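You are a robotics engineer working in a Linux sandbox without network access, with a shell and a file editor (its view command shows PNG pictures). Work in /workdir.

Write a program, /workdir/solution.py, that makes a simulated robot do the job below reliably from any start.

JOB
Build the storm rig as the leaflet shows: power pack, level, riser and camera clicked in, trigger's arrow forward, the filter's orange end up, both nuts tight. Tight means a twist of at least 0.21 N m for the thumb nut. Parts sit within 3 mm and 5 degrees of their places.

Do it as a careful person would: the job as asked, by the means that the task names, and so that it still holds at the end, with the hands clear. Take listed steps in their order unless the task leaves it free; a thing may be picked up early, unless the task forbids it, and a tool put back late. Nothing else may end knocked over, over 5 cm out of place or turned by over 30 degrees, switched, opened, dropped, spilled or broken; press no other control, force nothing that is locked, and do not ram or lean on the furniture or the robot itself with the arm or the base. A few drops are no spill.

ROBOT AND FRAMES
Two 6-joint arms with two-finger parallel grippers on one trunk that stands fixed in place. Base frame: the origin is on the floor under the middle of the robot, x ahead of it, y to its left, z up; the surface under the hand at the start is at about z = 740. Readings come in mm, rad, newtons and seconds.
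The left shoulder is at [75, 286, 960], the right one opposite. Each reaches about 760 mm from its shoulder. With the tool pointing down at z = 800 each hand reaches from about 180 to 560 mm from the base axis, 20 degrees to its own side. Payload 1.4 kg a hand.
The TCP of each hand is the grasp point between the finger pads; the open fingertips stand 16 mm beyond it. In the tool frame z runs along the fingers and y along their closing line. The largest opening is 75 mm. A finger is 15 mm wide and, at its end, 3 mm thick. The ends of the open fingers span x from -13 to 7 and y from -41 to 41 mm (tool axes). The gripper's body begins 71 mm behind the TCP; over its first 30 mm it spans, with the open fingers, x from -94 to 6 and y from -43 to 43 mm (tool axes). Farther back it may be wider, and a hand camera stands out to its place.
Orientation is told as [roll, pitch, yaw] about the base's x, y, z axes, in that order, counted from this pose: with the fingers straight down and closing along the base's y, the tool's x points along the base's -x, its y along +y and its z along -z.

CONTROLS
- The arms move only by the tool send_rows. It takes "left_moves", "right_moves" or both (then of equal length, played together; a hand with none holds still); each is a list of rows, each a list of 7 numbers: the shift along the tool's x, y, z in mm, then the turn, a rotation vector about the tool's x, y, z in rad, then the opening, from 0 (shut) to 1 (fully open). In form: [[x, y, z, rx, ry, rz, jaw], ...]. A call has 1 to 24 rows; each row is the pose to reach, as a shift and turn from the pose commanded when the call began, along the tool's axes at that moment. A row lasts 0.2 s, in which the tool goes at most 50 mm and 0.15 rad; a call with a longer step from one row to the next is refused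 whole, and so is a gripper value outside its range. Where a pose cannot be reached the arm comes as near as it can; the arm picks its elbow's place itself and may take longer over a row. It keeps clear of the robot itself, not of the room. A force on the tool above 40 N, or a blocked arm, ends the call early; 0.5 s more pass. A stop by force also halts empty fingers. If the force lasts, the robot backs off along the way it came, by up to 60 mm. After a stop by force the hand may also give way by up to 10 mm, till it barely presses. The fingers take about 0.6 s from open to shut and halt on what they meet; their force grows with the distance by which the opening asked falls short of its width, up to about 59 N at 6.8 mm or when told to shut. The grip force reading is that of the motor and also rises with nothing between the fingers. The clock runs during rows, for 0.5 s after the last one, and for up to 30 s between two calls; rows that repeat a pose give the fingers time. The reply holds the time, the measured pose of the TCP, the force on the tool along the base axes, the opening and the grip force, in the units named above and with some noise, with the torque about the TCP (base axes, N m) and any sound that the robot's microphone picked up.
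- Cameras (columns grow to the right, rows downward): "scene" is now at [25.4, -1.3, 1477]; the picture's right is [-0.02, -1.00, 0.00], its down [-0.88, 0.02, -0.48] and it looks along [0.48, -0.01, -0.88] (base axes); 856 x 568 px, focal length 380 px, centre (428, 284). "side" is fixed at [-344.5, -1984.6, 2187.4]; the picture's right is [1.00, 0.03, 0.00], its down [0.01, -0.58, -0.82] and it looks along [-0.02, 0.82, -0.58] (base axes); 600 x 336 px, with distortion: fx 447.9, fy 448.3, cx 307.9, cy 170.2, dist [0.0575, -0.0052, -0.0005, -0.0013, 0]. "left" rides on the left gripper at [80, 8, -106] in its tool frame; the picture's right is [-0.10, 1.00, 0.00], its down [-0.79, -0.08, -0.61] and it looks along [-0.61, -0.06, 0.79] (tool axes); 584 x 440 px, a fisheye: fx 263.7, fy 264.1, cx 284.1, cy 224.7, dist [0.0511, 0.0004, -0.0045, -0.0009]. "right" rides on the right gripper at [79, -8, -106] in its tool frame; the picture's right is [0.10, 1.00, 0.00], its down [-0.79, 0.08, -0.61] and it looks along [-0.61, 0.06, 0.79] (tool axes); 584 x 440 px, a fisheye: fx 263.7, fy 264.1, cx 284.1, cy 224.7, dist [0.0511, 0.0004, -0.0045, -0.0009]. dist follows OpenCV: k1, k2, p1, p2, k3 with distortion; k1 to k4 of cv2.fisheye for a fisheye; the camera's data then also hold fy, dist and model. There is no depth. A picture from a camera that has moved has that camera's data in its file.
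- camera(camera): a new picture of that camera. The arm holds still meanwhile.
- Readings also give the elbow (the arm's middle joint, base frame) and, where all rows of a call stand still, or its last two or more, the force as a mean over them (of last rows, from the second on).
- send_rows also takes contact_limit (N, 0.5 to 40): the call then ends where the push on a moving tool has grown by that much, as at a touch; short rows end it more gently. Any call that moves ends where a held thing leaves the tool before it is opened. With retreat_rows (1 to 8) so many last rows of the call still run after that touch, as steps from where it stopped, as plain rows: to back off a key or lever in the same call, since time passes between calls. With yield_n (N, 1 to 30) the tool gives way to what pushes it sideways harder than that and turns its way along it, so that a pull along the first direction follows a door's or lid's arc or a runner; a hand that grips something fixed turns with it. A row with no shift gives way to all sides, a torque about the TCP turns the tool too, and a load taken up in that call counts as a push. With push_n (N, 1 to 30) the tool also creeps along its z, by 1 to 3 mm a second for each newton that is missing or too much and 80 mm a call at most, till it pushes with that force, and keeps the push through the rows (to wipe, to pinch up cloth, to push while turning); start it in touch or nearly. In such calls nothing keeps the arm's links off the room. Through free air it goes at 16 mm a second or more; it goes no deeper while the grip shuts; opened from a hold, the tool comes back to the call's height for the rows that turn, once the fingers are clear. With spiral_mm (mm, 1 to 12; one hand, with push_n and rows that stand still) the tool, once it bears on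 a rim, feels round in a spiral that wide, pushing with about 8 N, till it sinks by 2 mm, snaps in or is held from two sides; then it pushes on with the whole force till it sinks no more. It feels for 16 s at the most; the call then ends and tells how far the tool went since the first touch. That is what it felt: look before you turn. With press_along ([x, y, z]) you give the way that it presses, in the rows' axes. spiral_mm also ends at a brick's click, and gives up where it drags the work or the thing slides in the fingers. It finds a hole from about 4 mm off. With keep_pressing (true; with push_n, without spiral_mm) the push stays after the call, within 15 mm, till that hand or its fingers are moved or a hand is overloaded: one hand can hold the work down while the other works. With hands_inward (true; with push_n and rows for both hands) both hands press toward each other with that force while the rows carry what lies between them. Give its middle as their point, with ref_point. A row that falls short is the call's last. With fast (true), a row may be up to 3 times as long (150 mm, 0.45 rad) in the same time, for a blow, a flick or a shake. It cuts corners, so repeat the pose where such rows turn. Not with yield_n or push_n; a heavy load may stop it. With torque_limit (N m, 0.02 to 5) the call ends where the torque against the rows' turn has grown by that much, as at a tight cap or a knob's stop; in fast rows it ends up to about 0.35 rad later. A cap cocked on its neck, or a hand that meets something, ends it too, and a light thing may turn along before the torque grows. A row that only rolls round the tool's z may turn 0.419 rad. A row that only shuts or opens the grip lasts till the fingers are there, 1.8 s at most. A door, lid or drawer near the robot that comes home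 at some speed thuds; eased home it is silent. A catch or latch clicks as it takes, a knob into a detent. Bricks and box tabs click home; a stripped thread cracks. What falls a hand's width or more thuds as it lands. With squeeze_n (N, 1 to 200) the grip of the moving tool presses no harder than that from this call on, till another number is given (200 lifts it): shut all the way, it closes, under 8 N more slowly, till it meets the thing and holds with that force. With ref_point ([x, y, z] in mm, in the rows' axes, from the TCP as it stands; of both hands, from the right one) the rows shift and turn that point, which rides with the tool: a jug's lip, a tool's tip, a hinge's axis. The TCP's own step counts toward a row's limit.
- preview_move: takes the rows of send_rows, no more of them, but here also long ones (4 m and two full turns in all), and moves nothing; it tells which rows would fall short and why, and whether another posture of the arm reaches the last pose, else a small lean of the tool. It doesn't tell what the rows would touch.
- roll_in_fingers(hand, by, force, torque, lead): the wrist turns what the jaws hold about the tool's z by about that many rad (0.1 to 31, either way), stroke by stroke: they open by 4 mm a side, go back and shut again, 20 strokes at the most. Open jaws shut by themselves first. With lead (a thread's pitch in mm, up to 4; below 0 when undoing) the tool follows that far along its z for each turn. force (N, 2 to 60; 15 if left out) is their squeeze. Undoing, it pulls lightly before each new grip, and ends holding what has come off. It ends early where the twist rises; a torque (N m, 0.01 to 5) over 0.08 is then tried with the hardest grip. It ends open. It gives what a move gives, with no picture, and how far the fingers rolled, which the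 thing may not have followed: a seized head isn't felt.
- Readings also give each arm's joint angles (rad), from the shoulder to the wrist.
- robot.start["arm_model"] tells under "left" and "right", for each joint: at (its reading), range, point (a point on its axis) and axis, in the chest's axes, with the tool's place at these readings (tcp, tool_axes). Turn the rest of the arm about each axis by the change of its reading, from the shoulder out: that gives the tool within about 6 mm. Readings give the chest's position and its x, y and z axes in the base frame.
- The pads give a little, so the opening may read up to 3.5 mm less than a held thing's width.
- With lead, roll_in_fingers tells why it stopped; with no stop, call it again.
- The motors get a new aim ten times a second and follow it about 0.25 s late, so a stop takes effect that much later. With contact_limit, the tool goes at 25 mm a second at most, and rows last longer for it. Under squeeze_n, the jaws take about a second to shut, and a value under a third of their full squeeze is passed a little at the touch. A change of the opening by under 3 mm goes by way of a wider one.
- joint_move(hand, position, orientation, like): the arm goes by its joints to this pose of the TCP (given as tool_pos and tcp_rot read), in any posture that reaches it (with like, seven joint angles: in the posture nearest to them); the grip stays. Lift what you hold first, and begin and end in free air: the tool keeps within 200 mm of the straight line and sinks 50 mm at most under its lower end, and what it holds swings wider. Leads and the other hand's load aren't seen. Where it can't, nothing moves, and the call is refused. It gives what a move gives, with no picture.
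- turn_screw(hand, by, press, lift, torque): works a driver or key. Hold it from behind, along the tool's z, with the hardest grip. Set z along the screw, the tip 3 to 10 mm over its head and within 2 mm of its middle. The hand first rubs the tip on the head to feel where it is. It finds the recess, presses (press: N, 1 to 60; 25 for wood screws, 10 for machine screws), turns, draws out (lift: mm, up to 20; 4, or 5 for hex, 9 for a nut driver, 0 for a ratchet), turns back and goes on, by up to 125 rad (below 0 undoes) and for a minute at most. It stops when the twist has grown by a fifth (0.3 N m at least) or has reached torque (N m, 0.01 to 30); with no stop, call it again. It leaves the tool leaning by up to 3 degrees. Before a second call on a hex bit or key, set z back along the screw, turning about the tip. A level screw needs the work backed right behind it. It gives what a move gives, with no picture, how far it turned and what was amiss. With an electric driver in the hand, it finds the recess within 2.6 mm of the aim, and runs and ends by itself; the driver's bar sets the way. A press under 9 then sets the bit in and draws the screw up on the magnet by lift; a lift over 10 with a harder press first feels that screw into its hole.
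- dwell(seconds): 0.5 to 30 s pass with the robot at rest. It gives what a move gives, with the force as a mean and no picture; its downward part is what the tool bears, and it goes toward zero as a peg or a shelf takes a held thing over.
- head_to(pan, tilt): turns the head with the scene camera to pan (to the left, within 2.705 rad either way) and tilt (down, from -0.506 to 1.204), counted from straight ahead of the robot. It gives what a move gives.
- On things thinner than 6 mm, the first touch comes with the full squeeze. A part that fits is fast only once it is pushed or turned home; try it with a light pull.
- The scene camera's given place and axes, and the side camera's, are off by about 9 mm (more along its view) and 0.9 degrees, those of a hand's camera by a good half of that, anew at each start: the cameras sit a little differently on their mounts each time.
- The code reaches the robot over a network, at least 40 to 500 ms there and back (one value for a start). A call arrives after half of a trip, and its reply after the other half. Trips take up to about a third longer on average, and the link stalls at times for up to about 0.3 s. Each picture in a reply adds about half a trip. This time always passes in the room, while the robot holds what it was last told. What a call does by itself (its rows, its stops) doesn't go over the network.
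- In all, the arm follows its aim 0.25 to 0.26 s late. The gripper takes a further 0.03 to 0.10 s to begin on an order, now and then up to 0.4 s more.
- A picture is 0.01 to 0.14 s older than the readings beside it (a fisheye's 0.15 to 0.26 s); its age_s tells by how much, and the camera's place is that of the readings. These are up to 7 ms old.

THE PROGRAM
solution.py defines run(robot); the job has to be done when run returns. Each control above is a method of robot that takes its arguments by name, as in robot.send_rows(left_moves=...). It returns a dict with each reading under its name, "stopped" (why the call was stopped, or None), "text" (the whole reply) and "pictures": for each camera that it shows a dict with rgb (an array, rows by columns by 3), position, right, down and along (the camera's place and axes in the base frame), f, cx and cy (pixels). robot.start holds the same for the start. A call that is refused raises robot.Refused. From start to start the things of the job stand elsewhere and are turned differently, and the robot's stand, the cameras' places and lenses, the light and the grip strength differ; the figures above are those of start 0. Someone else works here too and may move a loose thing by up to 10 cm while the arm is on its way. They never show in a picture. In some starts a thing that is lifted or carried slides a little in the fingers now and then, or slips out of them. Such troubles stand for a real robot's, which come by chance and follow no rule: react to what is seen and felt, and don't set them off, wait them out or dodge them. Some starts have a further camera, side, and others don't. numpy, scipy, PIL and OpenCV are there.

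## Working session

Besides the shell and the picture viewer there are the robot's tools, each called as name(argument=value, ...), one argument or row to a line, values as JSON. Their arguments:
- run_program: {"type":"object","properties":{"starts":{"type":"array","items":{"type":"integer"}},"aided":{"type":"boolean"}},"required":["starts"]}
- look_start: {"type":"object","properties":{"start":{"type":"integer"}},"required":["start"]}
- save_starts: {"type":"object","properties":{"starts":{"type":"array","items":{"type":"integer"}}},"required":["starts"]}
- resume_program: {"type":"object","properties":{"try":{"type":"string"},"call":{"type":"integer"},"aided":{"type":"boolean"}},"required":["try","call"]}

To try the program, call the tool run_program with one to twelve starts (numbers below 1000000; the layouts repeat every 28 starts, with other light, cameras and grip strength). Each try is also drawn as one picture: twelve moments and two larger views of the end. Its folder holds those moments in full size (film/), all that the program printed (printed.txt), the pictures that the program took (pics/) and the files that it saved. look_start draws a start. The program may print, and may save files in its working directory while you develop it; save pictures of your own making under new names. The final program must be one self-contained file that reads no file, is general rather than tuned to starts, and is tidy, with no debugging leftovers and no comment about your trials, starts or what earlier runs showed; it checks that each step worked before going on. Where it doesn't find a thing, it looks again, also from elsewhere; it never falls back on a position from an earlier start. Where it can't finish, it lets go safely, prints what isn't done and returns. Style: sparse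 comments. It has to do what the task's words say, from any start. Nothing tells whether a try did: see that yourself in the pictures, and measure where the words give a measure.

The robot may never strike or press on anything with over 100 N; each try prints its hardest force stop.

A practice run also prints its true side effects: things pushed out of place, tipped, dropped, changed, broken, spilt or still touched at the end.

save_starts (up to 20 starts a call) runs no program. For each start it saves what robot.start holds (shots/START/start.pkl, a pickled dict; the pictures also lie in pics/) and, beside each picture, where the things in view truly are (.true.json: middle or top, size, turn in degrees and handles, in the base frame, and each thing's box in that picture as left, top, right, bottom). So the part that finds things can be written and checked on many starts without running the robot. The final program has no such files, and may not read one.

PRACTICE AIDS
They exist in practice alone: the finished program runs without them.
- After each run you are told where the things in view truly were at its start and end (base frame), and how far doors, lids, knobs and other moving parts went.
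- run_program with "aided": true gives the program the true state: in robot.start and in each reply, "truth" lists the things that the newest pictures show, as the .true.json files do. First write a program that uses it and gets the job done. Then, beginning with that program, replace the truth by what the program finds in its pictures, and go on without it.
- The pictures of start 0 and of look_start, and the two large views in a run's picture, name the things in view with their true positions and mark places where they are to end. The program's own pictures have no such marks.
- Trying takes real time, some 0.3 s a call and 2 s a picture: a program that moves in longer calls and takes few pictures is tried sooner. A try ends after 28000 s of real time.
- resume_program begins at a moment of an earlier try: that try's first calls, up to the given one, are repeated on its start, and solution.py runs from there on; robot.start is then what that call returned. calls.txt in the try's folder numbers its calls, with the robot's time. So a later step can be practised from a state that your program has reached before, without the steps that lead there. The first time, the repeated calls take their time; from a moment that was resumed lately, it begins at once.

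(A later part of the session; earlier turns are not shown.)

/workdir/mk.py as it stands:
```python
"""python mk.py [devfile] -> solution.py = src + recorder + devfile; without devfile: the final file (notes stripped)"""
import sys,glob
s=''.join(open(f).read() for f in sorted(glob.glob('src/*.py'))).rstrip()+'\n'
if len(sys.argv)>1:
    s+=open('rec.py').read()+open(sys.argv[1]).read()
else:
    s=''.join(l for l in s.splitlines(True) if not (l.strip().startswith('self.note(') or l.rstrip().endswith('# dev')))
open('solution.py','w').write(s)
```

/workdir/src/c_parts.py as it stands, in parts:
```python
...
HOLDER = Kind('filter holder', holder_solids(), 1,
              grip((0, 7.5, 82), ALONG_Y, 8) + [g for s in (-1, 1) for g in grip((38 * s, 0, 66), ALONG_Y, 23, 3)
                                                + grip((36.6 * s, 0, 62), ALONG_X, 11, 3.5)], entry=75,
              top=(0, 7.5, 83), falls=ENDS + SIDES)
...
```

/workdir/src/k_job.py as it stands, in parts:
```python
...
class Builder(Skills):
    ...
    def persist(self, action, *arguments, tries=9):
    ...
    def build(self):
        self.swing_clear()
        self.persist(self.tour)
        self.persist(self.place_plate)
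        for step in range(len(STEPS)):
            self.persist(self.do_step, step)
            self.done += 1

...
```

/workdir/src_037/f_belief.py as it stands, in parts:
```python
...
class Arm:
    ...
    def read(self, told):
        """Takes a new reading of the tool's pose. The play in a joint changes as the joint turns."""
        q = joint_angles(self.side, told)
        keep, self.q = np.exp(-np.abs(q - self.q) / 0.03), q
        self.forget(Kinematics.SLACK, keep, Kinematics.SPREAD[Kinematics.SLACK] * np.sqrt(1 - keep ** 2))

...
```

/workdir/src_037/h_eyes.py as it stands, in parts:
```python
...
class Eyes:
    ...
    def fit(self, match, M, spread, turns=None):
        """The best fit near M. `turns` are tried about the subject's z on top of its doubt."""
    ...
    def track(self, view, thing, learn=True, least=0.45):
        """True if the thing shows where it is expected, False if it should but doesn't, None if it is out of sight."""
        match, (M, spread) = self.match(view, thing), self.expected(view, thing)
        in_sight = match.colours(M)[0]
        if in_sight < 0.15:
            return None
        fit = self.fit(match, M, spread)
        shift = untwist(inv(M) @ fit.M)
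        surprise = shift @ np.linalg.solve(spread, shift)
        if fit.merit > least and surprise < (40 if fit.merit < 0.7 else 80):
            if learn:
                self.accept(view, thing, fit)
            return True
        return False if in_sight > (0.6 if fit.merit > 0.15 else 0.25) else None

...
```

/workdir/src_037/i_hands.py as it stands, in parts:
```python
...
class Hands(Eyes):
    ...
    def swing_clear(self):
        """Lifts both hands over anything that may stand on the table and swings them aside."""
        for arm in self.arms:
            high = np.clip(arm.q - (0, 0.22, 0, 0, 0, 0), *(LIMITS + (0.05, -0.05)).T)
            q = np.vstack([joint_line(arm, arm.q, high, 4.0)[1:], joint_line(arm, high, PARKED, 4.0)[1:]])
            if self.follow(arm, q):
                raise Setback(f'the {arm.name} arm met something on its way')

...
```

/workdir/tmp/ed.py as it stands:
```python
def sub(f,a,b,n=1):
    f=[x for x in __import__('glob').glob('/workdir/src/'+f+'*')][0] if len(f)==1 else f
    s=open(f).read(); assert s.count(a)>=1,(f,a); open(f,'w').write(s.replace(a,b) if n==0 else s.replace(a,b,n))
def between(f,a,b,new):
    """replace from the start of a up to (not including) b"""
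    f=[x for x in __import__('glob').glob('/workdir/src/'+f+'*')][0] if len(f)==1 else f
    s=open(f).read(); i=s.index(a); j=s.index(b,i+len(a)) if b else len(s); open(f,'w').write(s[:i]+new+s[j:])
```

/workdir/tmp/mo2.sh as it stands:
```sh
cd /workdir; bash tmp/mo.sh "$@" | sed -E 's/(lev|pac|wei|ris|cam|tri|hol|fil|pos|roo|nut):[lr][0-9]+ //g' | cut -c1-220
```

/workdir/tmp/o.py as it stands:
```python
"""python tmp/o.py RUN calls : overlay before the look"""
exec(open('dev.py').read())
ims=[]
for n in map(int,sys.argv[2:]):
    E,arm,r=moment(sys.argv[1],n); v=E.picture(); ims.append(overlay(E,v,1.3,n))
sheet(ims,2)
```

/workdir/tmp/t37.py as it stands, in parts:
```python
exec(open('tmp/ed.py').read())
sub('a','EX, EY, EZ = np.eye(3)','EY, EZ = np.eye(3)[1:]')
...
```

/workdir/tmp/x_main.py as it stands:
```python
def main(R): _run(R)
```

View /workdir/tmp/m.png

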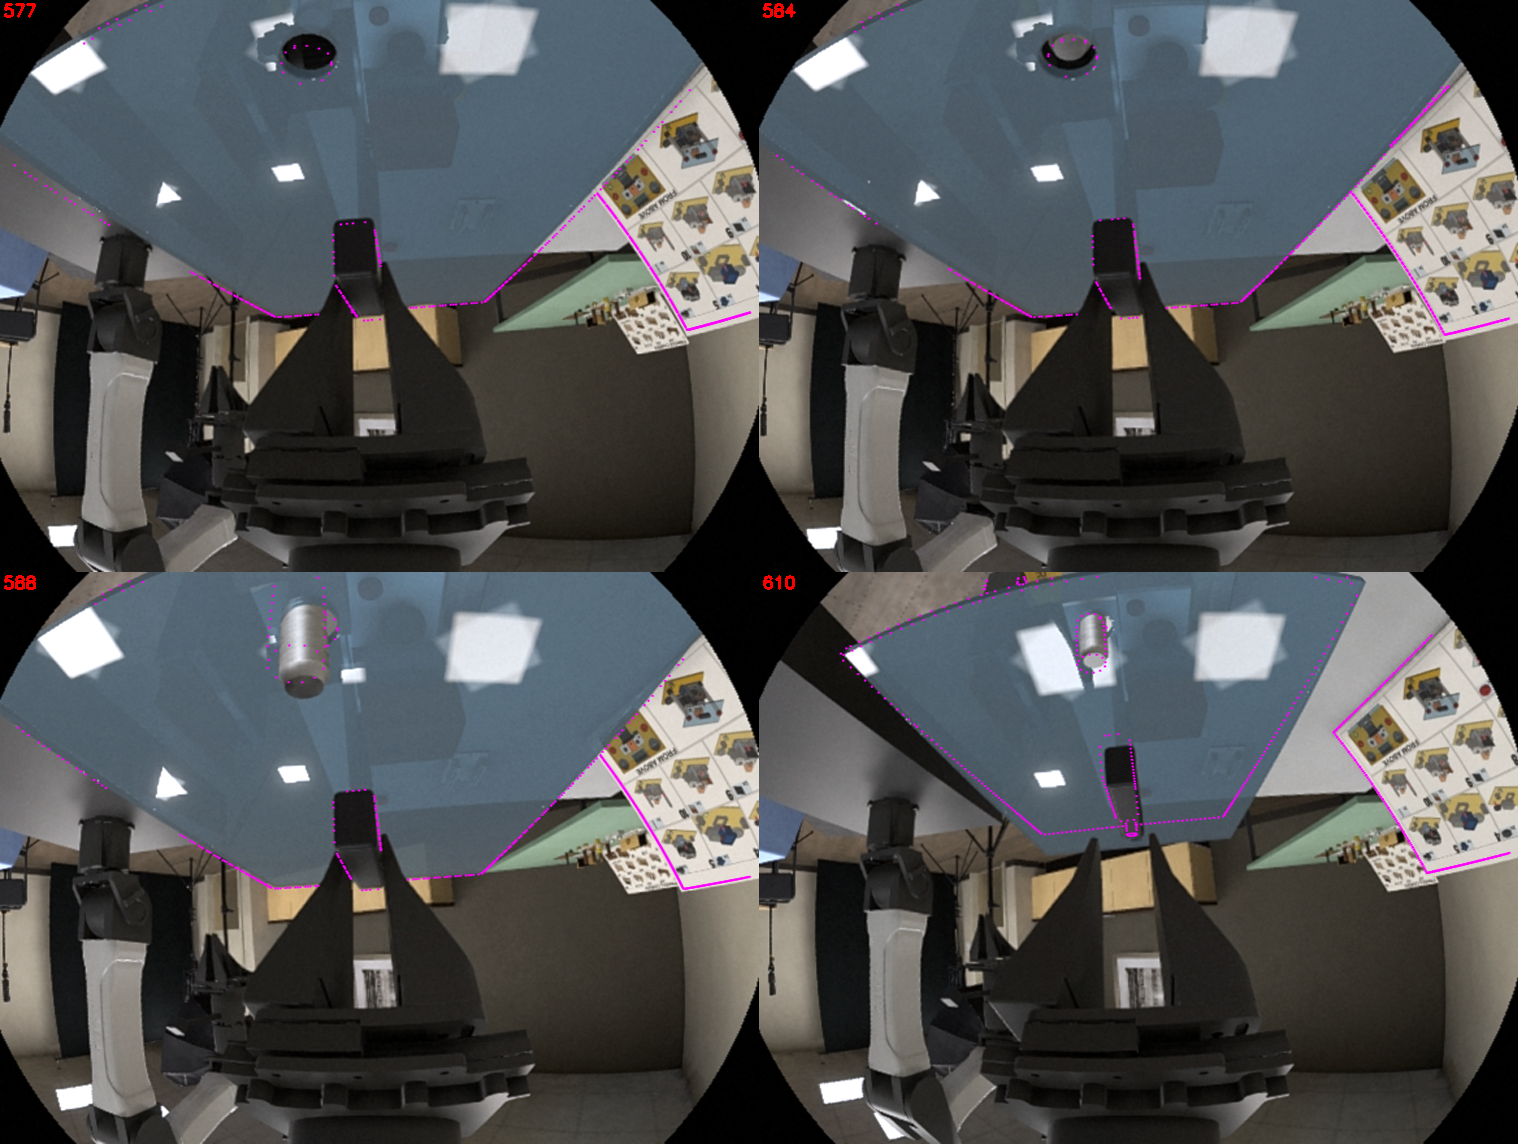

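```bash
cd /workdir && sed -n 215,232p src/h_eyes.py; python show.py 037_start150 1 387 410 | cut -c1-200 | head -24
```

```text
        if not seen and norm(self.middle(thing) - view.camera.T[:3, 3]) < 340:
            thing.misses += 1
            if not thing.examined or thing.misses > 1 and thing is not self.plate:
                thing.not_at.append(spot)
                thing.lose()
        thing.examined |= seen
        return seen

    # -- finding things

    def unexplained(self, view, apart=()):
        """A mask of the pixels that show the table's top or something on it that is not accounted for."""
        uv = grid(*(np.arange(1.5, n, 4) for n in view.size))
        rays = view.rays(uv)
        free = (first_hits(self.scene(view, apart), rays, -0.5)[1] < 0) & view.shows(uv)
        return cv2.resize(np.float32(free.reshape(len(np.unique(uv[:, 0])), -1).T), tuple(view.size)) > 0.9

    def likely_spots(self, view, thing, count):
== 037_start150
387 look plat0.80/1 roof0.96/3 came0.84/1
387 held hold0.37/2
387 aimed [0. -1.3 77.9]
390 r 15 {'contact_limit': 6} [269.5 -200.4 963.2] F [-0. 0. -1.] w 7.6 stopped in row 6 (right hand): touch
390 lowered [-2.9 0.9 68.6]
391 r 6 {'push_n': 8, 'spiral_mm': 3} [269.1 -198.4 926.3] F [-0. -0. -1.] w 7.6 the right tool went since the first touch: [0.1, 1.1, -36.8] stopped in row 6 (right hand): it sank and bears again, or
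391 spiral [-7.2 0.6 31.8]
393 look plat0.75/1 roof0.96/2 came0.81/1
393 held hold0.43/3
393 seen [-7.4 0.7 28.4]
396 look plat0.70/1 roof0.99/4 hold0.46/1
396 left [0. -0.1 0.2] None True
399 look plat0.72/2 roof0.96/2 hold0.49/1
401 r 6 {'contact_limit': 5} [269.6 -200.9 896.8] F [1. -2. -1.] w 0.0 stopped in row 4 (right hand): touch
404 look plat0.72/1 roof0.96/1 hold0.49/1
404 pressed home [-0. -0.1 0.2] None True
404 step 8 square dark filter right 20.0 1.9 False
406 look stan0.82/2 nut0.86/1 filt0.80/0 filt0.83/1
409 look stan0.80/2 nut0.88/1 filt0.81/0 filt0.86/1
```

```bash
cd /workdir && python tmp/o.py 037_start150 332 334 375 393
```

```text
(no output)
```

View /workdir/tmp/m.png

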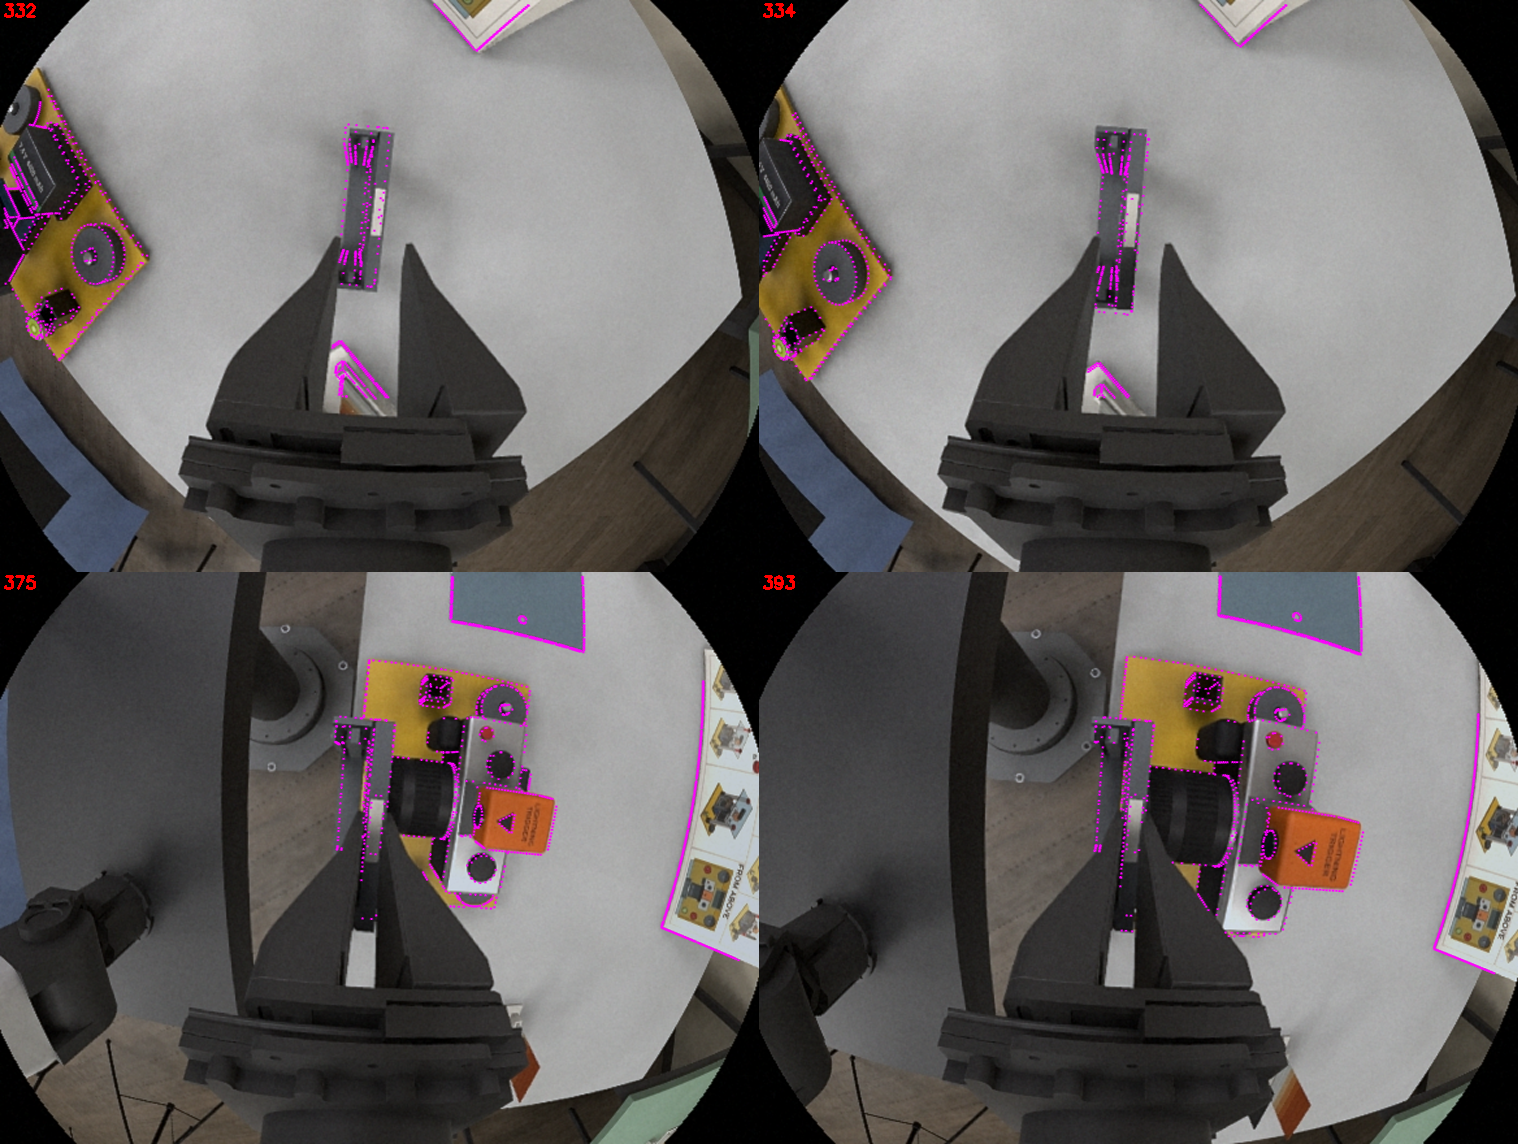

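```bash
cd /workdir && cat > tmp/e1.py <<'EOF'
exec(open('tmp/ed.py').read())
sub('h','''        surprise = shift @ np.linalg.solve(spread, shift)
        if fit.merit > least and surprise < (40 if fit.merit < 0.7 else 80):
''','''        surprise, dim = shift @ np.linalg.solve(spread, shift), thing.kind is HOLDER
        if fit.merit > least - 0.08 * dim and surprise < (40 if fit.merit < 0.7 else 80):
''')
sub('k','''        self.swing_clear()
        self.persist(self.tour)
        self.persist(self.place_plate)
''','''        for action in (self.swing_clear, self.tour, self.place_plate):
            self.persist(action)
''')
EOF
python tmp/e1.py; python tmp/lint.py; python mk.py tmp/x_main.py; timeout 500 bash tmp/mo2.sh 3 17; rm -rf src_039; cp -r src src_039; python mk.py tmp/x_main.py
```

```text
undefined traceback in persist
arity passed.add((a, b))
unused: []
long lines: 4 164
3  (440,-218,-84)->(383,0,-75)~roof ~roof ~nut pac:r20[9]> DRAGweig tri:r31[11]> <4.2> nut:r0> <4.2> | 313c 2688r 132p 49s
17  (463,-132,-98)->(391,0,-90)~nut~nut ~nut ~nut pac:r30> tri:r0> hol:r64[12]> <4.2> <4.2> | 307c 2812r 129p 47s
```

run_program(
  starts=[168,171,172,173,174,175,176,179,180,181,182,183],
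)

```text
start 168: the program ran to its end; ended at 1871 s after 845 calls; force stops 0; side effects: none; picture: runs/039_start168/film.png
truly, at the start (base frame, mm): ground plate middle [381.0, -42.0, 760.0], turned -95.0 degrees; lightning trigger middle [240.0, -184.0, 755.0], turned 68.0 degrees; filter holder middle [346.0, -419.0, 781.0], turned -78.0 degrees; square dark filter middle [414.0, -430.0, 782.0], turned -90.0 degrees; tall graduated filter middle [455.0, -430.0, 795.0], turned -90.0 degrees; round weight middle [693.0, 200.0, 748.0], turned -71.0 degrees; round weight middle [562.0, -13.0, 748.0], turned 179.0 degrees; roof post middle [505.0, 370.0, 847.0], turned -90.0 degrees; roof post middle [505.0, 300.0, 847.0], turned -90.0 degrees; rain roof middle [352.0, 261.0, 752.0], turned -88.0 degrees; camera riser middle [569.0, -380.0, 766.0], turned 99.0 degrees; power pack middle [575.0, -196.0, 760.0], turned -81.0 degrees; bubble level middle [235.0, -101.0, 750.0], turned -37.0 degrees; silver camera middle [446.0, -267.0, 788.0], turned 100.0 degrees; thumb nut middle [501.0, 212.0, 747.0], turned 5.0 degrees; thumb nut middle [238.0, 5.0, 747.0], turned -110.0 degrees
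truly, at the end (base frame, mm): ground plate middle [375.0, -42.0, 760.0], turned -76.0 degrees; lightning trigger middle [382.0, -41.0, 901.0], turned -75.0 degrees; filter holder middle [294.0, -63.0, 838.0], turned -75.0 degrees; square dark filter middle [295.0, -63.0, 838.0], turned 105.0 degrees; tall graduated filter middle [286.0, -65.0, 850.0], turned 105.0 degrees; round weight middle [403.0, 60.0, 757.0], turned -26.0 degrees; round weight middle [448.0, -118.0, 757.0], turned -150.0 degrees; roof post middle [332.0, 47.0, 851.0], turned -168.0 degrees; roof post middle [380.0, -141.0, 851.0], turned -167.0 degrees; rain roof middle [355.0, -47.0, 947.0], turned -76.0 degrees; camera riser middle [368.0, -46.0, 775.0], turned -76.0 degrees; power pack middle [431.0, -28.0, 769.0], turned -76.0 degrees; bubble level middle [335.0, -143.0, 759.0], turned -111.0 degrees; silver camera middle [350.0, -49.0, 843.0], turned -75.0 degrees; thumb nut middle [380.0, -141.0, 945.0], turned 67.0 degrees; thumb nut middle [332.0, 47.0, 945.0], turned 74.0 degrees
cpu 193 calls 845 ["('PRINT', 'The storm rig is built.')"]

start 171: the program ran to its end; ended at 766 s after 295 calls; force stops 3, the hardest at 40 N; side effects: none; picture: runs/039_start171/film.png
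truly, at the start (base frame, mm): ground plate middle [440.0, -218.0, 760.0], turned -84.0 degrees; lightning trigger middle [566.0, -577.0, 755.0], turned -156.0 degrees; filter holder middle [357.0, -552.0, 781.0], turned 119.0 degrees; square dark filter middle [464.0, -580.0, 782.0], turned -90.0 degrees; tall graduated filter middle [505.0, -580.0, 795.0], turned -90.0 degrees; round weight middle [523.0, 27.0, 748.0], turned 12.0 degrees; round weight middle [728.0, 122.0, 748.0], turned 169.0 degrees; roof post middle [555.0, 220.0, 847.0], turned -90.0 degrees; roof post middle [555.0, 150.0, 847.0], turned -90.0 degrees; rain roof middle [374.0, 52.0, 752.0], turned -88.0 degrees; camera riser middle [409.0, -438.0, 766.0], turned 84.0 degrees; power pack middle [604.0, -215.0, 760.0], turned 89.0 degrees; bubble level middle [584.0, -329.0, 750.0], turned -57.0 degrees; silver camera middle [528.0, -426.0, 788.0], turned 5.0 degrees; thumb nut middle [298.0, -143.0, 747.0], turned -142.0 degrees; thumb nut middle [292.0, -413.0, 747.0], turned -113.0 degrees
truly, at the end (base frame, mm): ground plate middle [389.0, -45.0, 760.0], turned -75.0 degrees; lightning trigger middle [566.0, -577.0, 755.0], turned -156.0 degrees; filter holder middle [357.0, -552.0, 781.0], turned 119.0 degrees; square dark filter middle [464.0, -580.0, 782.0], turned -90.0 degrees; tall graduated filter middle [505.0, -580.0, 795.0], turned -90.0 degrees; round weight middle [415.0, 57.0, 757.0], turned -99.0 degrees; round weight middle [734.0, 124.0, 748.0], turned 169.0 degrees; roof post middle [555.0, 220.0, 847.0], turned -90.0 degrees; roof post middle [555.0, 150.0, 847.0], turned -90.0 degrees; rain roof middle [365.0, 257.0, 752.0], turned 90.0 degrees; camera riser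 middle [409.0, -438.0, 766.0], turned 84.0 degrees; power pack middle [445.0, -30.0, 769.0], turned -74.0 degrees; bubble level middle [350.0, -147.0, 759.0], turned -149.0 degrees; silver camera middle [528.0, -426.0, 788.0], turned 5.0 degrees; thumb nut middle [597.0, 331.0, 747.0], turned 134.0 degrees; thumb nut middle [292.0, -413.0, 747.0], turned -113.0 degrees
cpu 138 calls 295 ["('PRINT', 'Not done: round weight, camera riser, silver camera, lightning trigger, filter holder, square dark filter, tall graduated filter, roof post, roof post, rain roof, thumb nut, thumb nut.')"]

start 172: the program ran to its end; ended at 1811 s after 836 calls; force stops 0; side effects: none; picture: runs/039_start172/film.png
truly, at the start (base frame, mm): ground plate middle [421.0, -38.0, 760.0], turned -91.0 degrees; lightning trigger middle [536.0, -469.0, 755.0], turned -86.0 degrees; filter holder middle [293.0, -495.0, 781.0], turned 84.0 degrees; square dark filter middle [414.0, -430.0, 782.0], turned -90.0 degrees; tall graduated filter middle [455.0, -430.0, 795.0], turned -90.0 degrees; round weight middle [642.0, 254.0, 748.0], turned 2.0 degrees; round weight middle [598.0, 72.0, 748.0], turned 15.0 degrees; roof post middle [505.0, 370.0, 847.0], turned -90.0 degrees; roof post middle [505.0, 300.0, 847.0], turned -90.0 degrees; rain roof middle [345.0, 228.0, 752.0], turned -162.0 degrees; camera riser middle [365.0, -282.0, 766.0], turned 7.0 degrees; power pack middle [594.0, -152.0, 760.0], turned -178.0 degrees; bubble level middle [265.0, -35.0, 750.0], turned 102.0 degrees; silver camera middle [495.0, -298.0, 788.0], turned -71.0 degrees; thumb nut middle [259.0, 22.0, 747.0], turned -121.0 degrees; thumb nut middle [585.0, -39.0, 747.0], turned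 -63.0 degrees
truly, at the end (base frame, mm): ground plate middle [391.0, -3.0, 760.0], turned -75.0 degrees; lightning trigger middle [398.0, 0.0, 901.0], turned -75.0 degrees; filter holder middle [310.0, -24.0, 838.0], turned -75.0 degrees; square dark filter middle [311.0, -24.0, 838.0], turned 105.0 degrees; tall graduated filter middle [302.0, -26.0, 850.0], turned 105.0 degrees; round weight middle [417.0, 100.0, 757.0], turned -24.0 degrees; round weight middle [464.0, -79.0, 757.0], turned 43.0 degrees; roof post middle [396.0, -102.0, 851.0], turned -167.0 degrees; roof post middle [347.0, 86.0, 851.0], turned -167.0 degrees; rain roof middle [370.0, -9.0, 947.0], turned 105.0 degrees; camera riser middle [383.0, -7.0, 775.0], turned -75.0 degrees; power pack middle [447.0, 12.0, 769.0], turned -75.0 degrees; bubble level middle [351.0, -104.0, 759.0], turned 81.0 degrees; silver camera middle [366.0, -10.0, 843.0], turned -75.0 degrees; thumb nut middle [396.0, -102.0, 945.0], turned 6.0 degrees; thumb nut middle [347.0, 86.0, 945.0], turned 114.0 degrees
cpu 178 calls 836 ["('PRINT', 'The storm rig is built.')"]

start 173: the program ran to its end; ended at 1696 s after 814 calls; force stops 0; side effects: none; picture: runs/039_start173/film.png
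truly, at the start (base frame, mm): ground plate middle [454.0, -249.0, 760.0], turned -95.0 degrees; lightning trigger middle [308.0, -651.0, 755.0], turned -29.0 degrees; filter holder middle [272.0, -530.0, 781.0], turned 121.0 degrees; square dark filter middle [414.0, -630.0, 782.0], turned -90.0 degrees; tall graduated filter middle [455.0, -630.0, 795.0], turned -90.0 degrees; round weight middle [608.0, 113.0, 748.0], turned -40.0 degrees; round weight middle [624.0, -55.0, 748.0], turned -34.0 degrees; roof post middle [505.0, 170.0, 847.0], turned -90.0 degrees; roof post middle [505.0, 100.0, 847.0], turned -90.0 degrees; rain roof middle [353.0, 130.0, 752.0], turned 62.0 degrees; camera riser middle [378.0, -461.0, 766.0], turned -130.0 degrees; power pack middle [277.0, -224.0, 760.0], turned 174.0 degrees; bubble level middle [247.0, -675.0, 750.0], turned -88.0 degrees; silver camera middle [516.0, -485.0, 788.0], turned 61.0 degrees; thumb nut middle [249.0, -162.0, 747.0], turned -153.0 degrees; thumb nut middle [302.0, -348.0, 747.0], turned 137.0 degrees
truly, at the end (base frame, mm): ground plate middle [410.0, -203.0, 760.0], turned -101.0 degrees; lightning trigger middle [419.0, -206.0, 901.0], turned -101.0 degrees; filter holder middle [327.0, -188.0, 838.0], turned -101.0 degrees; square dark filter middle [329.0, -188.0, 838.0], turned 79.0 degrees; tall graduated filter middle [320.0, -187.0, 850.0], turned 79.0 degrees; round weight middle [444.0, -303.0, 757.0], turned -32.0 degrees; round weight middle [478.0, -122.0, 757.0], turned -78.0 degrees; roof post middle [408.0, -104.0, 851.0], turned -102.0 degrees; roof post middle [372.0, -295.0, 851.0], turned -102.0 degrees; rain roof middle [390.0, -200.0, 947.0], turned 80.0 degrees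; camera riser middle [402.0, -204.0, 775.0], turned -100.0 degrees; power pack middle [467.0, -214.0, 769.0], turned -101.0 degrees; bubble level middle [331.0, -278.0, 759.0], turned -121.0 degrees; silver camera middle [384.0, -199.0, 843.0], turned -101.0 degrees; thumb nut middle [408.0, -104.0, 945.0], turned 15.0 degrees; thumb nut middle [372.0, -295.0, 945.0], turned -68.0 degrees
cpu 173 calls 814 ["('PRINT', 'The storm rig is built.')"]

start 174: the program ran to its end; ended at 1698 s after 806 calls; force stops 0; side effects: none; picture: runs/039_start174/film.png
truly, at the start (base frame, mm): ground plate middle [518.0, -23.0, 760.0], turned -115.0 degrees; lightning trigger middle [330.0, -255.0, 755.0], turned 34.0 degrees; filter holder middle [552.0, -481.0, 781.0], turned 0.0 degrees; square dark filter middle [464.0, -380.0, 782.0], turned -90.0 degrees; tall graduated filter middle [505.0, -380.0, 795.0], turned -90.0 degrees; round weight middle [669.0, 264.0, 748.0], turned 43.0 degrees; round weight middle [674.0, 426.0, 748.0], turned 68.0 degrees; roof post middle [555.0, 420.0, 847.0], turned -90.0 degrees; roof post middle [555.0, 350.0, 847.0], turned -90.0 degrees; rain roof middle [413.0, 362.0, 752.0], turned -72.0 degrees; camera riser middle [324.0, -351.0, 766.0], turned -84.0 degrees; power pack middle [593.0, -345.0, 760.0], turned 106.0 degrees; bubble level middle [332.0, -119.0, 750.0], turned 54.0 degrees; silver camera middle [460.0, -259.0, 788.0], turned 9.0 degrees; thumb nut middle [324.0, -174.0, 747.0], turned -109.0 degrees; thumb nut middle [350.0, -11.0, 747.0], turned 38.0 degrees
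truly, at the end (base frame, mm): ground plate middle [357.0, 80.0, 760.0], turned -105.0 degrees; filter holder middle [277.0, 103.0, 838.0], turned -106.0 degrees; square dark filter middle [278.0, 103.0, 838.0], turned 74.0 degrees; tall graduated filter middle [269.0, 105.0, 850.0], turned 74.0 degrees; round weight middle [432.0, 155.0, 757.0], turned 85.0 degrees; round weight middle [383.0, -22.0, 757.0], turned -1.0 degrees; roof post middle [364.0, 179.0, 851.0], turned -107.0 degrees; roof post middle [312.0, -8.0, 851.0], turned -107.0 degrees; rain roof middle [337.0, 85.0, 947.0], turned -105.0 degrees; power pack middle [413.0, 65.0, 769.0], turned -105.0 degrees; bubble level middle [272.0, 12.0, 759.0], turned 119.0 degrees; silver camera middle [332.0, 87.0, 843.0], turned -106.0 degrees; thumb nut middle [364.0, 179.0, 945.0], turned -83.0 degrees; thumb nut middle [312.0, -8.0, 945.0], turned -177.0 degrees
cpu 154 calls 806 ["('PRINT', 'The storm rig is built.')"]

start 175: the program ran to its end; ended at 1705 s after 847 calls; force stops 0; side effects: none; picture: runs/039_start175/film.png
truly, at the start (base frame, mm): ground plate middle [456.0, -106.0, 760.0], turned -90.0 degrees; lightning trigger middle [423.0, -471.0, 755.0], turned 146.0 degrees; filter holder middle [352.0, -522.0, 781.0], turned 89.0 degrees; square dark filter middle [514.0, -480.0, 782.0], turned -90.0 degrees; tall graduated filter middle [555.0, -480.0, 795.0], turned -90.0 degrees; round weight middle [619.0, 13.0, 748.0], turned -158.0 degrees; round weight middle [521.0, 352.0, 748.0], turned -175.0 degrees; roof post middle [605.0, 320.0, 847.0], turned -90.0 degrees; roof post middle [605.0, 250.0, 847.0], turned -90.0 degrees; rain roof middle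 [441.0, 174.0, 752.0], turned 103.0 degrees; camera riser middle [418.0, -309.0, 766.0], turned -50.0 degrees; power pack middle [668.0, -203.0, 760.0], turned 51.0 degrees; bubble level middle [504.0, -283.0, 750.0], turned 36.0 degrees; silver camera middle [645.0, -434.0, 788.0], turned 105.0 degrees; thumb nut middle [625.0, -123.0, 747.0], turned 12.0 degrees; thumb nut middle [313.0, -213.0, 747.0], turned 112.0 degrees
truly, at the end (base frame, mm): ground plate middle [389.0, -114.0, 760.0], turned -82.0 degrees; filter holder middle [306.0, -126.0, 838.0], turned -82.0 degrees; square dark filter middle [307.0, -126.0, 838.0], turned 98.0 degrees; tall graduated filter middle [298.0, -127.0, 850.0], turned 98.0 degrees; round weight middle [453.0, -197.0, 757.0], turned 74.0 degrees; round weight middle [427.0, -15.0, 757.0], turned -70.0 degrees; roof post middle [383.0, -212.0, 851.0], turned -173.0 degrees; roof post middle [355.0, -21.0, 851.0], turned -174.0 degrees; rain roof middle [368.0, -117.0, 947.0], turned 99.0 degrees; camera riser middle [381.0, -117.0, 775.0], turned -82.0 degrees; power pack middle [446.0, -105.0, 769.0], turned -82.0 degrees; bubble level middle [338.0, -210.0, 759.0], turned -4.0 degrees; silver camera middle [363.0, -117.0, 843.0], turned -82.0 degrees; thumb nut middle [354.0, -21.0, 945.0], turned -133.0 degrees; thumb nut middle [382.0, -212.0, 945.0], turned -34.0 degrees
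cpu 153 calls 847 ["('PRINT', 'The storm rig is built.')"]

start 176: the program ran to its end; ended at 1630 s after 793 calls; force stops 0; side effects: none; picture: runs/039_start176/film.png
truly, at the start (base frame, mm): ground plate middle [355.0, -50.0, 760.0], turned -90.0 degrees; lightning trigger middle [503.0, -526.0, 755.0], turned -151.0 degrees; filter holder middle [301.0, -458.0, 781.0], turned -92.0 degrees; square dark filter middle [364.0, -430.0, 782.0], turned -90.0 degrees; tall graduated filter middle [405.0, -430.0, 795.0], turned -90.0 degrees; round weight middle [546.0, 243.0, 748.0], turned -28.0 degrees; round weight middle [360.0, 150.0, 748.0], turned 81.0 degrees; roof post middle [455.0, 370.0, 847.0], turned -90.0 degrees; roof post middle [455.0, 300.0, 847.0], turned -90.0 degrees; rain roof middle [279.0, 349.0, 752.0], turned -87.0 degrees; camera riser middle [258.0, -271.0, 766.0], turned -44.0 degrees; power pack middle [518.0, -301.0, 760.0], turned 100.0 degrees; bubble level middle [195.0, -58.0, 750.0], turned 150.0 degrees; silver camera middle [400.0, -279.0, 788.0], turned 26.0 degrees; thumb nut middle [217.0, 51.0, 747.0], turned 173.0 degrees; thumb nut middle [481.0, 42.0, 747.0], turned 0.0 degrees
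truly, at the end (base frame, mm): ground plate middle [355.0, -50.0, 760.0], turned -90.0 degrees; lightning trigger middle [362.0, -51.0, 901.0], turned -90.0 degrees; filter holder middle [271.0, -49.0, 838.0], turned -90.0 degrees; square dark filter middle [272.0, -49.0, 838.0], turned 90.0 degrees; tall graduated filter middle [263.0, -49.0, 850.0], turned 90.0 degrees; round weight middle [407.0, 42.0, 757.0], turned -124.0 degrees; round weight middle [407.0, -142.0, 757.0], turned 6.0 degrees; roof post middle [335.0, 47.0, 851.0], turned -92.0 degrees; roof post middle [335.0, -147.0, 851.0], turned 179.0 degrees; rain roof middle [334.0, -50.0, 947.0], turned 90.0 degrees; camera riser middle [347.0, -52.0, 775.0], turned -90.0 degrees; power pack middle [413.0, -50.0, 769.0], turned -90.0 degrees; bubble level middle [291.0, -138.0, 759.0], turned -110.0 degrees; silver camera middle [329.0, -50.0, 843.0], turned -90.0 degrees; thumb nut middle [335.0, -147.0, 945.0], turned 102.0 degrees; thumb nut middle [335.0, 47.0, 945.0], turned 107.0 degrees
cpu 157 calls 793 ["('PRINT', 'The storm rig is built.')"]

start 179: the program ran to its end; ended at 1869 s after 805 calls; force stops 0; side effects: none; picture: runs/039_start179/film.png
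truly, at the start (base frame, mm): ground plate middle [421.0, -90.0, 760.0], turned -87.0 degrees; lightning trigger middle [276.0, -405.0, 755.0], turned 147.0 degrees; filter holder middle [322.0, -495.0, 781.0], turned -55.0 degrees; square dark filter middle [414.0, -480.0, 782.0], turned -90.0 degrees; tall graduated filter middle [455.0, -480.0, 795.0], turned -90.0 degrees; round weight middle [621.0, 128.0, 748.0], turned -52.0 degrees; round weight middle [474.0, 126.0, 748.0], turned 139.0 degrees; roof post middle [505.0, 320.0, 847.0], turned -90.0 degrees; roof post middle [505.0, 250.0, 847.0], turned -90.0 degrees; rain roof middle [357.0, 314.0, 752.0], turned 104.0 degrees; camera riser middle [270.0, -299.0, 766.0], turned 57.0 degrees; power pack middle [574.0, -88.0, 760.0], turned 175.0 degrees; bubble level middle [627.0, -244.0, 750.0], turned -145.0 degrees; silver camera middle [408.0, -327.0, 788.0], turned 42.0 degrees; thumb nut middle [273.0, 28.0, 747.0], turned -113.0 degrees; thumb nut middle [268.0, -133.0, 747.0], turned 70.0 degrees
truly, at the end (base frame, mm): ground plate middle [371.0, -44.0, 760.0], turned -76.0 degrees; lightning trigger middle [378.0, -42.0, 901.0], turned -76.0 degrees; filter holder middle [289.0, -63.0, 838.0], turned -77.0 degrees; square dark filter middle [290.0, -62.0, 838.0], turned 103.0 degrees; tall graduated filter middle [281.0, -65.0, 850.0], turned 103.0 degrees; round weight middle [442.0, -121.0, 757.0], turned -155.0 degrees; round weight middle [399.0, 58.0, 757.0], turned 76.0 degrees; roof post middle [374.0, -142.0, 851.0], turned -168.0 degrees; roof post middle [328.0, 46.0, 851.0], turned -169.0 degrees; rain roof middle [350.0, -49.0, 947.0], turned 104.0 degrees; camera riser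 middle [363.0, -47.0, 775.0], turned -77.0 degrees; power pack middle [427.0, -30.0, 769.0], turned -76.0 degrees; bubble level middle [329.0, -144.0, 759.0], turned -108.0 degrees; silver camera middle [345.0, -50.0, 843.0], turned -77.0 degrees; thumb nut middle [374.0, -142.0, 945.0], turned 24.0 degrees; thumb nut middle [329.0, 46.0, 945.0], turned -85.0 degrees
cpu 351 calls 805 ["('PRINT', 'The storm rig is built.')"]

start 180: the program ran to its end; ended at 1637 s after 791 calls; force stops 0; side effects: none; picture: runs/039_start180/film.png
truly, at the start (base frame, mm): ground plate middle [417.0, -122.0, 760.0], turned -85.0 degrees; filter holder middle [264.0, -500.0, 781.0], turned 108.0 degrees; square dark filter middle [414.0, -530.0, 782.0], turned -90.0 degrees; tall graduated filter middle [455.0, -530.0, 795.0], turned -90.0 degrees; round weight middle [579.0, 44.0, 748.0], turned -25.0 degrees; round weight middle [628.0, 241.0, 748.0], turned -12.0 degrees; roof post middle [505.0, 270.0, 847.0], turned -90.0 degrees; roof post middle [505.0, 200.0, 847.0], turned -90.0 degrees; rain roof middle [338.0, 182.0, 752.0], turned -111.0 degrees; camera riser middle [308.0, -364.0, 766.0], turned 115.0 degrees; power pack middle [605.0, -158.0, 760.0], turned 100.0 degrees; bubble level middle [228.0, -302.0, 750.0], turned 53.0 degrees; silver camera middle [460.0, -356.0, 788.0], turned 129.0 degrees; thumb nut middle [243.0, -57.0, 747.0], turned -138.0 degrees; thumb nut middle [255.0, -181.0, 747.0], turned -135.0 degrees
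truly, at the end (base frame, mm): ground plate middle [300.0, -101.0, 760.0], turned -90.0 degrees; filter holder middle [216.0, -101.0, 838.0], turned -90.0 degrees; square dark filter middle [217.0, -101.0, 838.0], turned 90.0 degrees; tall graduated filter middle [208.0, -101.0, 850.0], turned 90.0 degrees; round weight middle [352.0, -9.0, 757.0], turned -4.0 degrees; round weight middle [353.0, -193.0, 757.0], turned -66.0 degrees; roof post middle [280.0, -4.0, 851.0], turned 178.0 degrees; roof post middle [281.0, -198.0, 851.0], turned 179.0 degrees; rain roof middle [280.0, -101.0, 947.0], turned -89.0 degrees; camera riser middle [292.0, -103.0, 775.0], turned -90.0 degrees; power pack middle [358.0, -101.0, 769.0], turned -90.0 degrees; bubble level middle [237.0, -190.0, 759.0], turned -11.0 degrees; silver camera middle [274.0, -101.0, 843.0], turned -90.0 degrees; thumb nut middle [281.0, -198.0, 945.0], turned 92.0 degrees; thumb nut middle [280.0, -4.0, 945.0], turned 94.0 degrees
cpu 162 calls 791 ["('PRINT', 'The storm rig is built.')"]

start 181: the program ran to its end; ended at 1522 s after 753 calls; force stops 0; side effects: none; picture: runs/039_start181/film.png
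truly, at the start (base frame, mm): ground plate middle [451.0, -112.0, 760.0], turned -91.0 degrees; lightning trigger middle [365.0, -369.0, 755.0], turned -58.0 degrees; filter holder middle [389.0, -455.0, 781.0], turned -139.0 degrees; square dark filter middle [464.0, -480.0, 782.0], turned -90.0 degrees; tall graduated filter middle [505.0, -480.0, 795.0], turned -90.0 degrees; round weight middle [407.0, 414.0, 748.0], turned 121.0 degrees; round weight middle [624.0, -47.0, 748.0], turned -72.0 degrees; roof post middle [555.0, 320.0, 847.0], turned -90.0 degrees; roof post middle [555.0, 250.0, 847.0], turned -90.0 degrees; rain roof middle [377.0, 155.0, 752.0], turned -10.0 degrees; camera riser middle [307.0, -270.0, 766.0], turned -114.0 degrees; power pack middle [625.0, -363.0, 760.0], turned -27.0 degrees; bubble level middle [348.0, -531.0, 750.0], turned -22.0 degrees; silver camera middle [482.0, -331.0, 788.0], turned -102.0 degrees; thumb nut middle [325.0, -95.0, 747.0], turned 170.0 degrees; thumb nut middle [281.0, -394.0, 747.0], turned -18.0 degrees
truly, at the end (base frame, mm): ground plate middle [340.0, -43.0, 760.0], turned -90.0 degrees; lightning trigger middle [348.0, -43.0, 901.0], turned -91.0 degrees; filter holder middle [256.0, -42.0, 838.0], turned -91.0 degrees; square dark filter middle [257.0, -42.0, 838.0], turned 89.0 degrees; tall graduated filter middle [248.0, -42.0, 850.0], turned 89.0 degrees; round weight middle [391.0, -136.0, 757.0], turned -99.0 degrees; roof post middle [321.0, 55.0, 851.0], turned 178.0 degrees; roof post middle [319.0, -140.0, 851.0], turned 179.0 degrees; rain roof middle [320.0, -43.0, 947.0], turned -91.0 degrees; camera riser middle [332.0, -45.0, 775.0], turned -90.0 degrees; power pack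 middle [398.0, -43.0, 769.0], turned -90.0 degrees; bubble level middle [275.0, -130.0, 759.0], turned -173.0 degrees; silver camera middle [314.0, -43.0, 843.0], turned -91.0 degrees; thumb nut middle [320.0, -140.0, 945.0], turned -87.0 degrees; thumb nut middle [322.0, 55.0, 945.0], turned 167.0 degrees
cpu 144 calls 753 ["('PRINT', 'The storm rig is built.')"]

start 182: the program ran to its end; ended at 2005 s after 834 calls; force stops 0; side effects: none; picture: runs/039_start182/film.png
truly, at the start (base frame, mm): ground plate middle [456.0, -131.0, 760.0], turned -93.0 degrees; lightning trigger middle [302.0, -371.0, 755.0], turned 46.0 degrees; filter holder middle [423.0, -609.0, 781.0], turned -17.0 degrees; square dark filter middle [464.0, -530.0, 782.0], turned -90.0 degrees; tall graduated filter middle [505.0, -530.0, 795.0], turned -90.0 degrees; round weight middle [673.0, 289.0, 748.0], turned 141.0 degrees; round weight middle [727.0, 177.0, 748.0], turned -172.0 degrees; roof post middle [555.0, 270.0, 847.0], turned -90.0 degrees; roof post middle [555.0, 200.0, 847.0], turned -90.0 degrees; rain roof middle [388.0, 281.0, 752.0], turned 10.0 degrees; camera riser middle [362.0, -503.0, 766.0], turned -120.0 degrees; power pack middle [618.0, -87.0, 760.0], turned 63.0 degrees; bubble level middle [288.0, -250.0, 750.0], turned -106.0 degrees; silver camera middle [452.0, -387.0, 788.0], turned 177.0 degrees; thumb nut middle [404.0, 134.0, 747.0], turned -25.0 degrees; thumb nut middle [287.0, -193.0, 747.0], turned -179.0 degrees
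truly, at the end (base frame, mm): ground plate middle [390.0, -29.0, 760.0], turned -94.0 degrees; lightning trigger middle [398.0, -30.0, 901.0], turned -94.0 degrees; filter holder middle [307.0, -24.0, 838.0], turned -94.0 degrees; square dark filter middle [308.0, -24.0, 838.0], turned 86.0 degrees; tall graduated filter middle [299.0, -23.0, 850.0], turned 86.0 degrees; round weight middle [448.0, 59.0, 757.0], turned 115.0 degrees; round weight middle [436.0, -124.0, 757.0], turned 159.0 degrees; roof post middle [364.0, -125.0, 851.0], turned 174.0 degrees; roof post middle [376.0, 69.0, 851.0], turned 175.0 degrees; rain roof middle [369.0, -28.0, 947.0], turned -93.0 degrees; camera riser middle [382.0, -31.0, 775.0], turned -94.0 degrees; power pack middle [448.0, -33.0, 769.0], turned -94.0 degrees; bubble level middle [321.0, -113.0, 759.0], turned -8.0 degrees; silver camera middle [364.0, -28.0, 843.0], turned -94.0 degrees; thumb nut middle [376.0, 69.0, 945.0], turned 86.0 degrees; thumb nut middle [364.0, -125.0, 945.0], turned 129.0 degrees
cpu 162 calls 834 ["('PRINT', 'The storm rig is built.')"]

start 183: the program ran to its end; ended at 2242 s after 916 calls; force stops 0; side effects: none; picture: runs/039_start183/film.png
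truly, at the start (base frame, mm): ground plate middle [455.0, -100.0, 760.0], turned -90.0 degrees; lightning trigger middle [308.0, -349.0, 755.0], turned -61.0 degrees; filter holder middle [569.0, -434.0, 781.0], turned -40.0 degrees; square dark filter middle [464.0, -480.0, 782.0], turned -90.0 degrees; tall graduated filter middle [505.0, -480.0, 795.0], turned -90.0 degrees; round weight middle [561.0, 421.0, 748.0], turned 33.0 degrees; round weight middle [630.0, -148.0, 748.0], turned 116.0 degrees; roof post middle [555.0, 320.0, 847.0], turned -90.0 degrees; roof post middle [555.0, 250.0, 847.0], turned -90.0 degrees; rain roof middle [420.0, 197.0, 752.0], turned 106.0 degrees; camera riser middle [389.0, -529.0, 766.0], turned -146.0 degrees; power pack middle [627.0, 43.0, 760.0], turned -164.0 degrees; bubble level middle [308.0, -113.0, 750.0], turned 72.0 degrees; silver camera middle [418.0, -356.0, 788.0], turned 96.0 degrees; thumb nut middle [305.0, -270.0, 747.0], turned 97.0 degrees; thumb nut middle [307.0, 11.0, 747.0], turned -53.0 degrees
truly, at the end (base frame, mm): ground plate middle [344.0, -103.0, 760.0], turned -89.0 degrees; lightning trigger middle [352.0, -103.0, 901.0], turned -89.0 degrees; filter holder middle [260.0, -104.0, 838.0], turned -89.0 degrees; square dark filter middle [261.0, -104.0, 838.0], turned 91.0 degrees; tall graduated filter middle [253.0, -104.0, 850.0], turned 91.0 degrees; round weight middle [397.0, -194.0, 757.0], turned -64.0 degrees; round weight middle [396.0, -10.0, 757.0], turned -107.0 degrees; roof post middle [323.0, -6.0, 851.0], turned 179.0 degrees; roof post middle [325.0, -200.0, 851.0], turned 180.0 degrees; rain roof middle [323.0, -102.0, 947.0], turned 91.0 degrees; camera riser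 middle [336.0, -105.0, 775.0], turned -89.0 degrees; power pack middle [402.0, -102.0, 769.0], turned -89.0 degrees; bubble level middle [281.0, -191.0, 759.0], turned 124.0 degrees; silver camera middle [318.0, -103.0, 843.0], turned -89.0 degrees; thumb nut middle [325.0, -200.0, 945.0], turned -8.0 degrees; thumb nut middle [323.0, -6.0, 945.0], turned 59.0 degrees
cpu 174 calls 916 ["('PRINT', 'The storm rig is built.')"]
```

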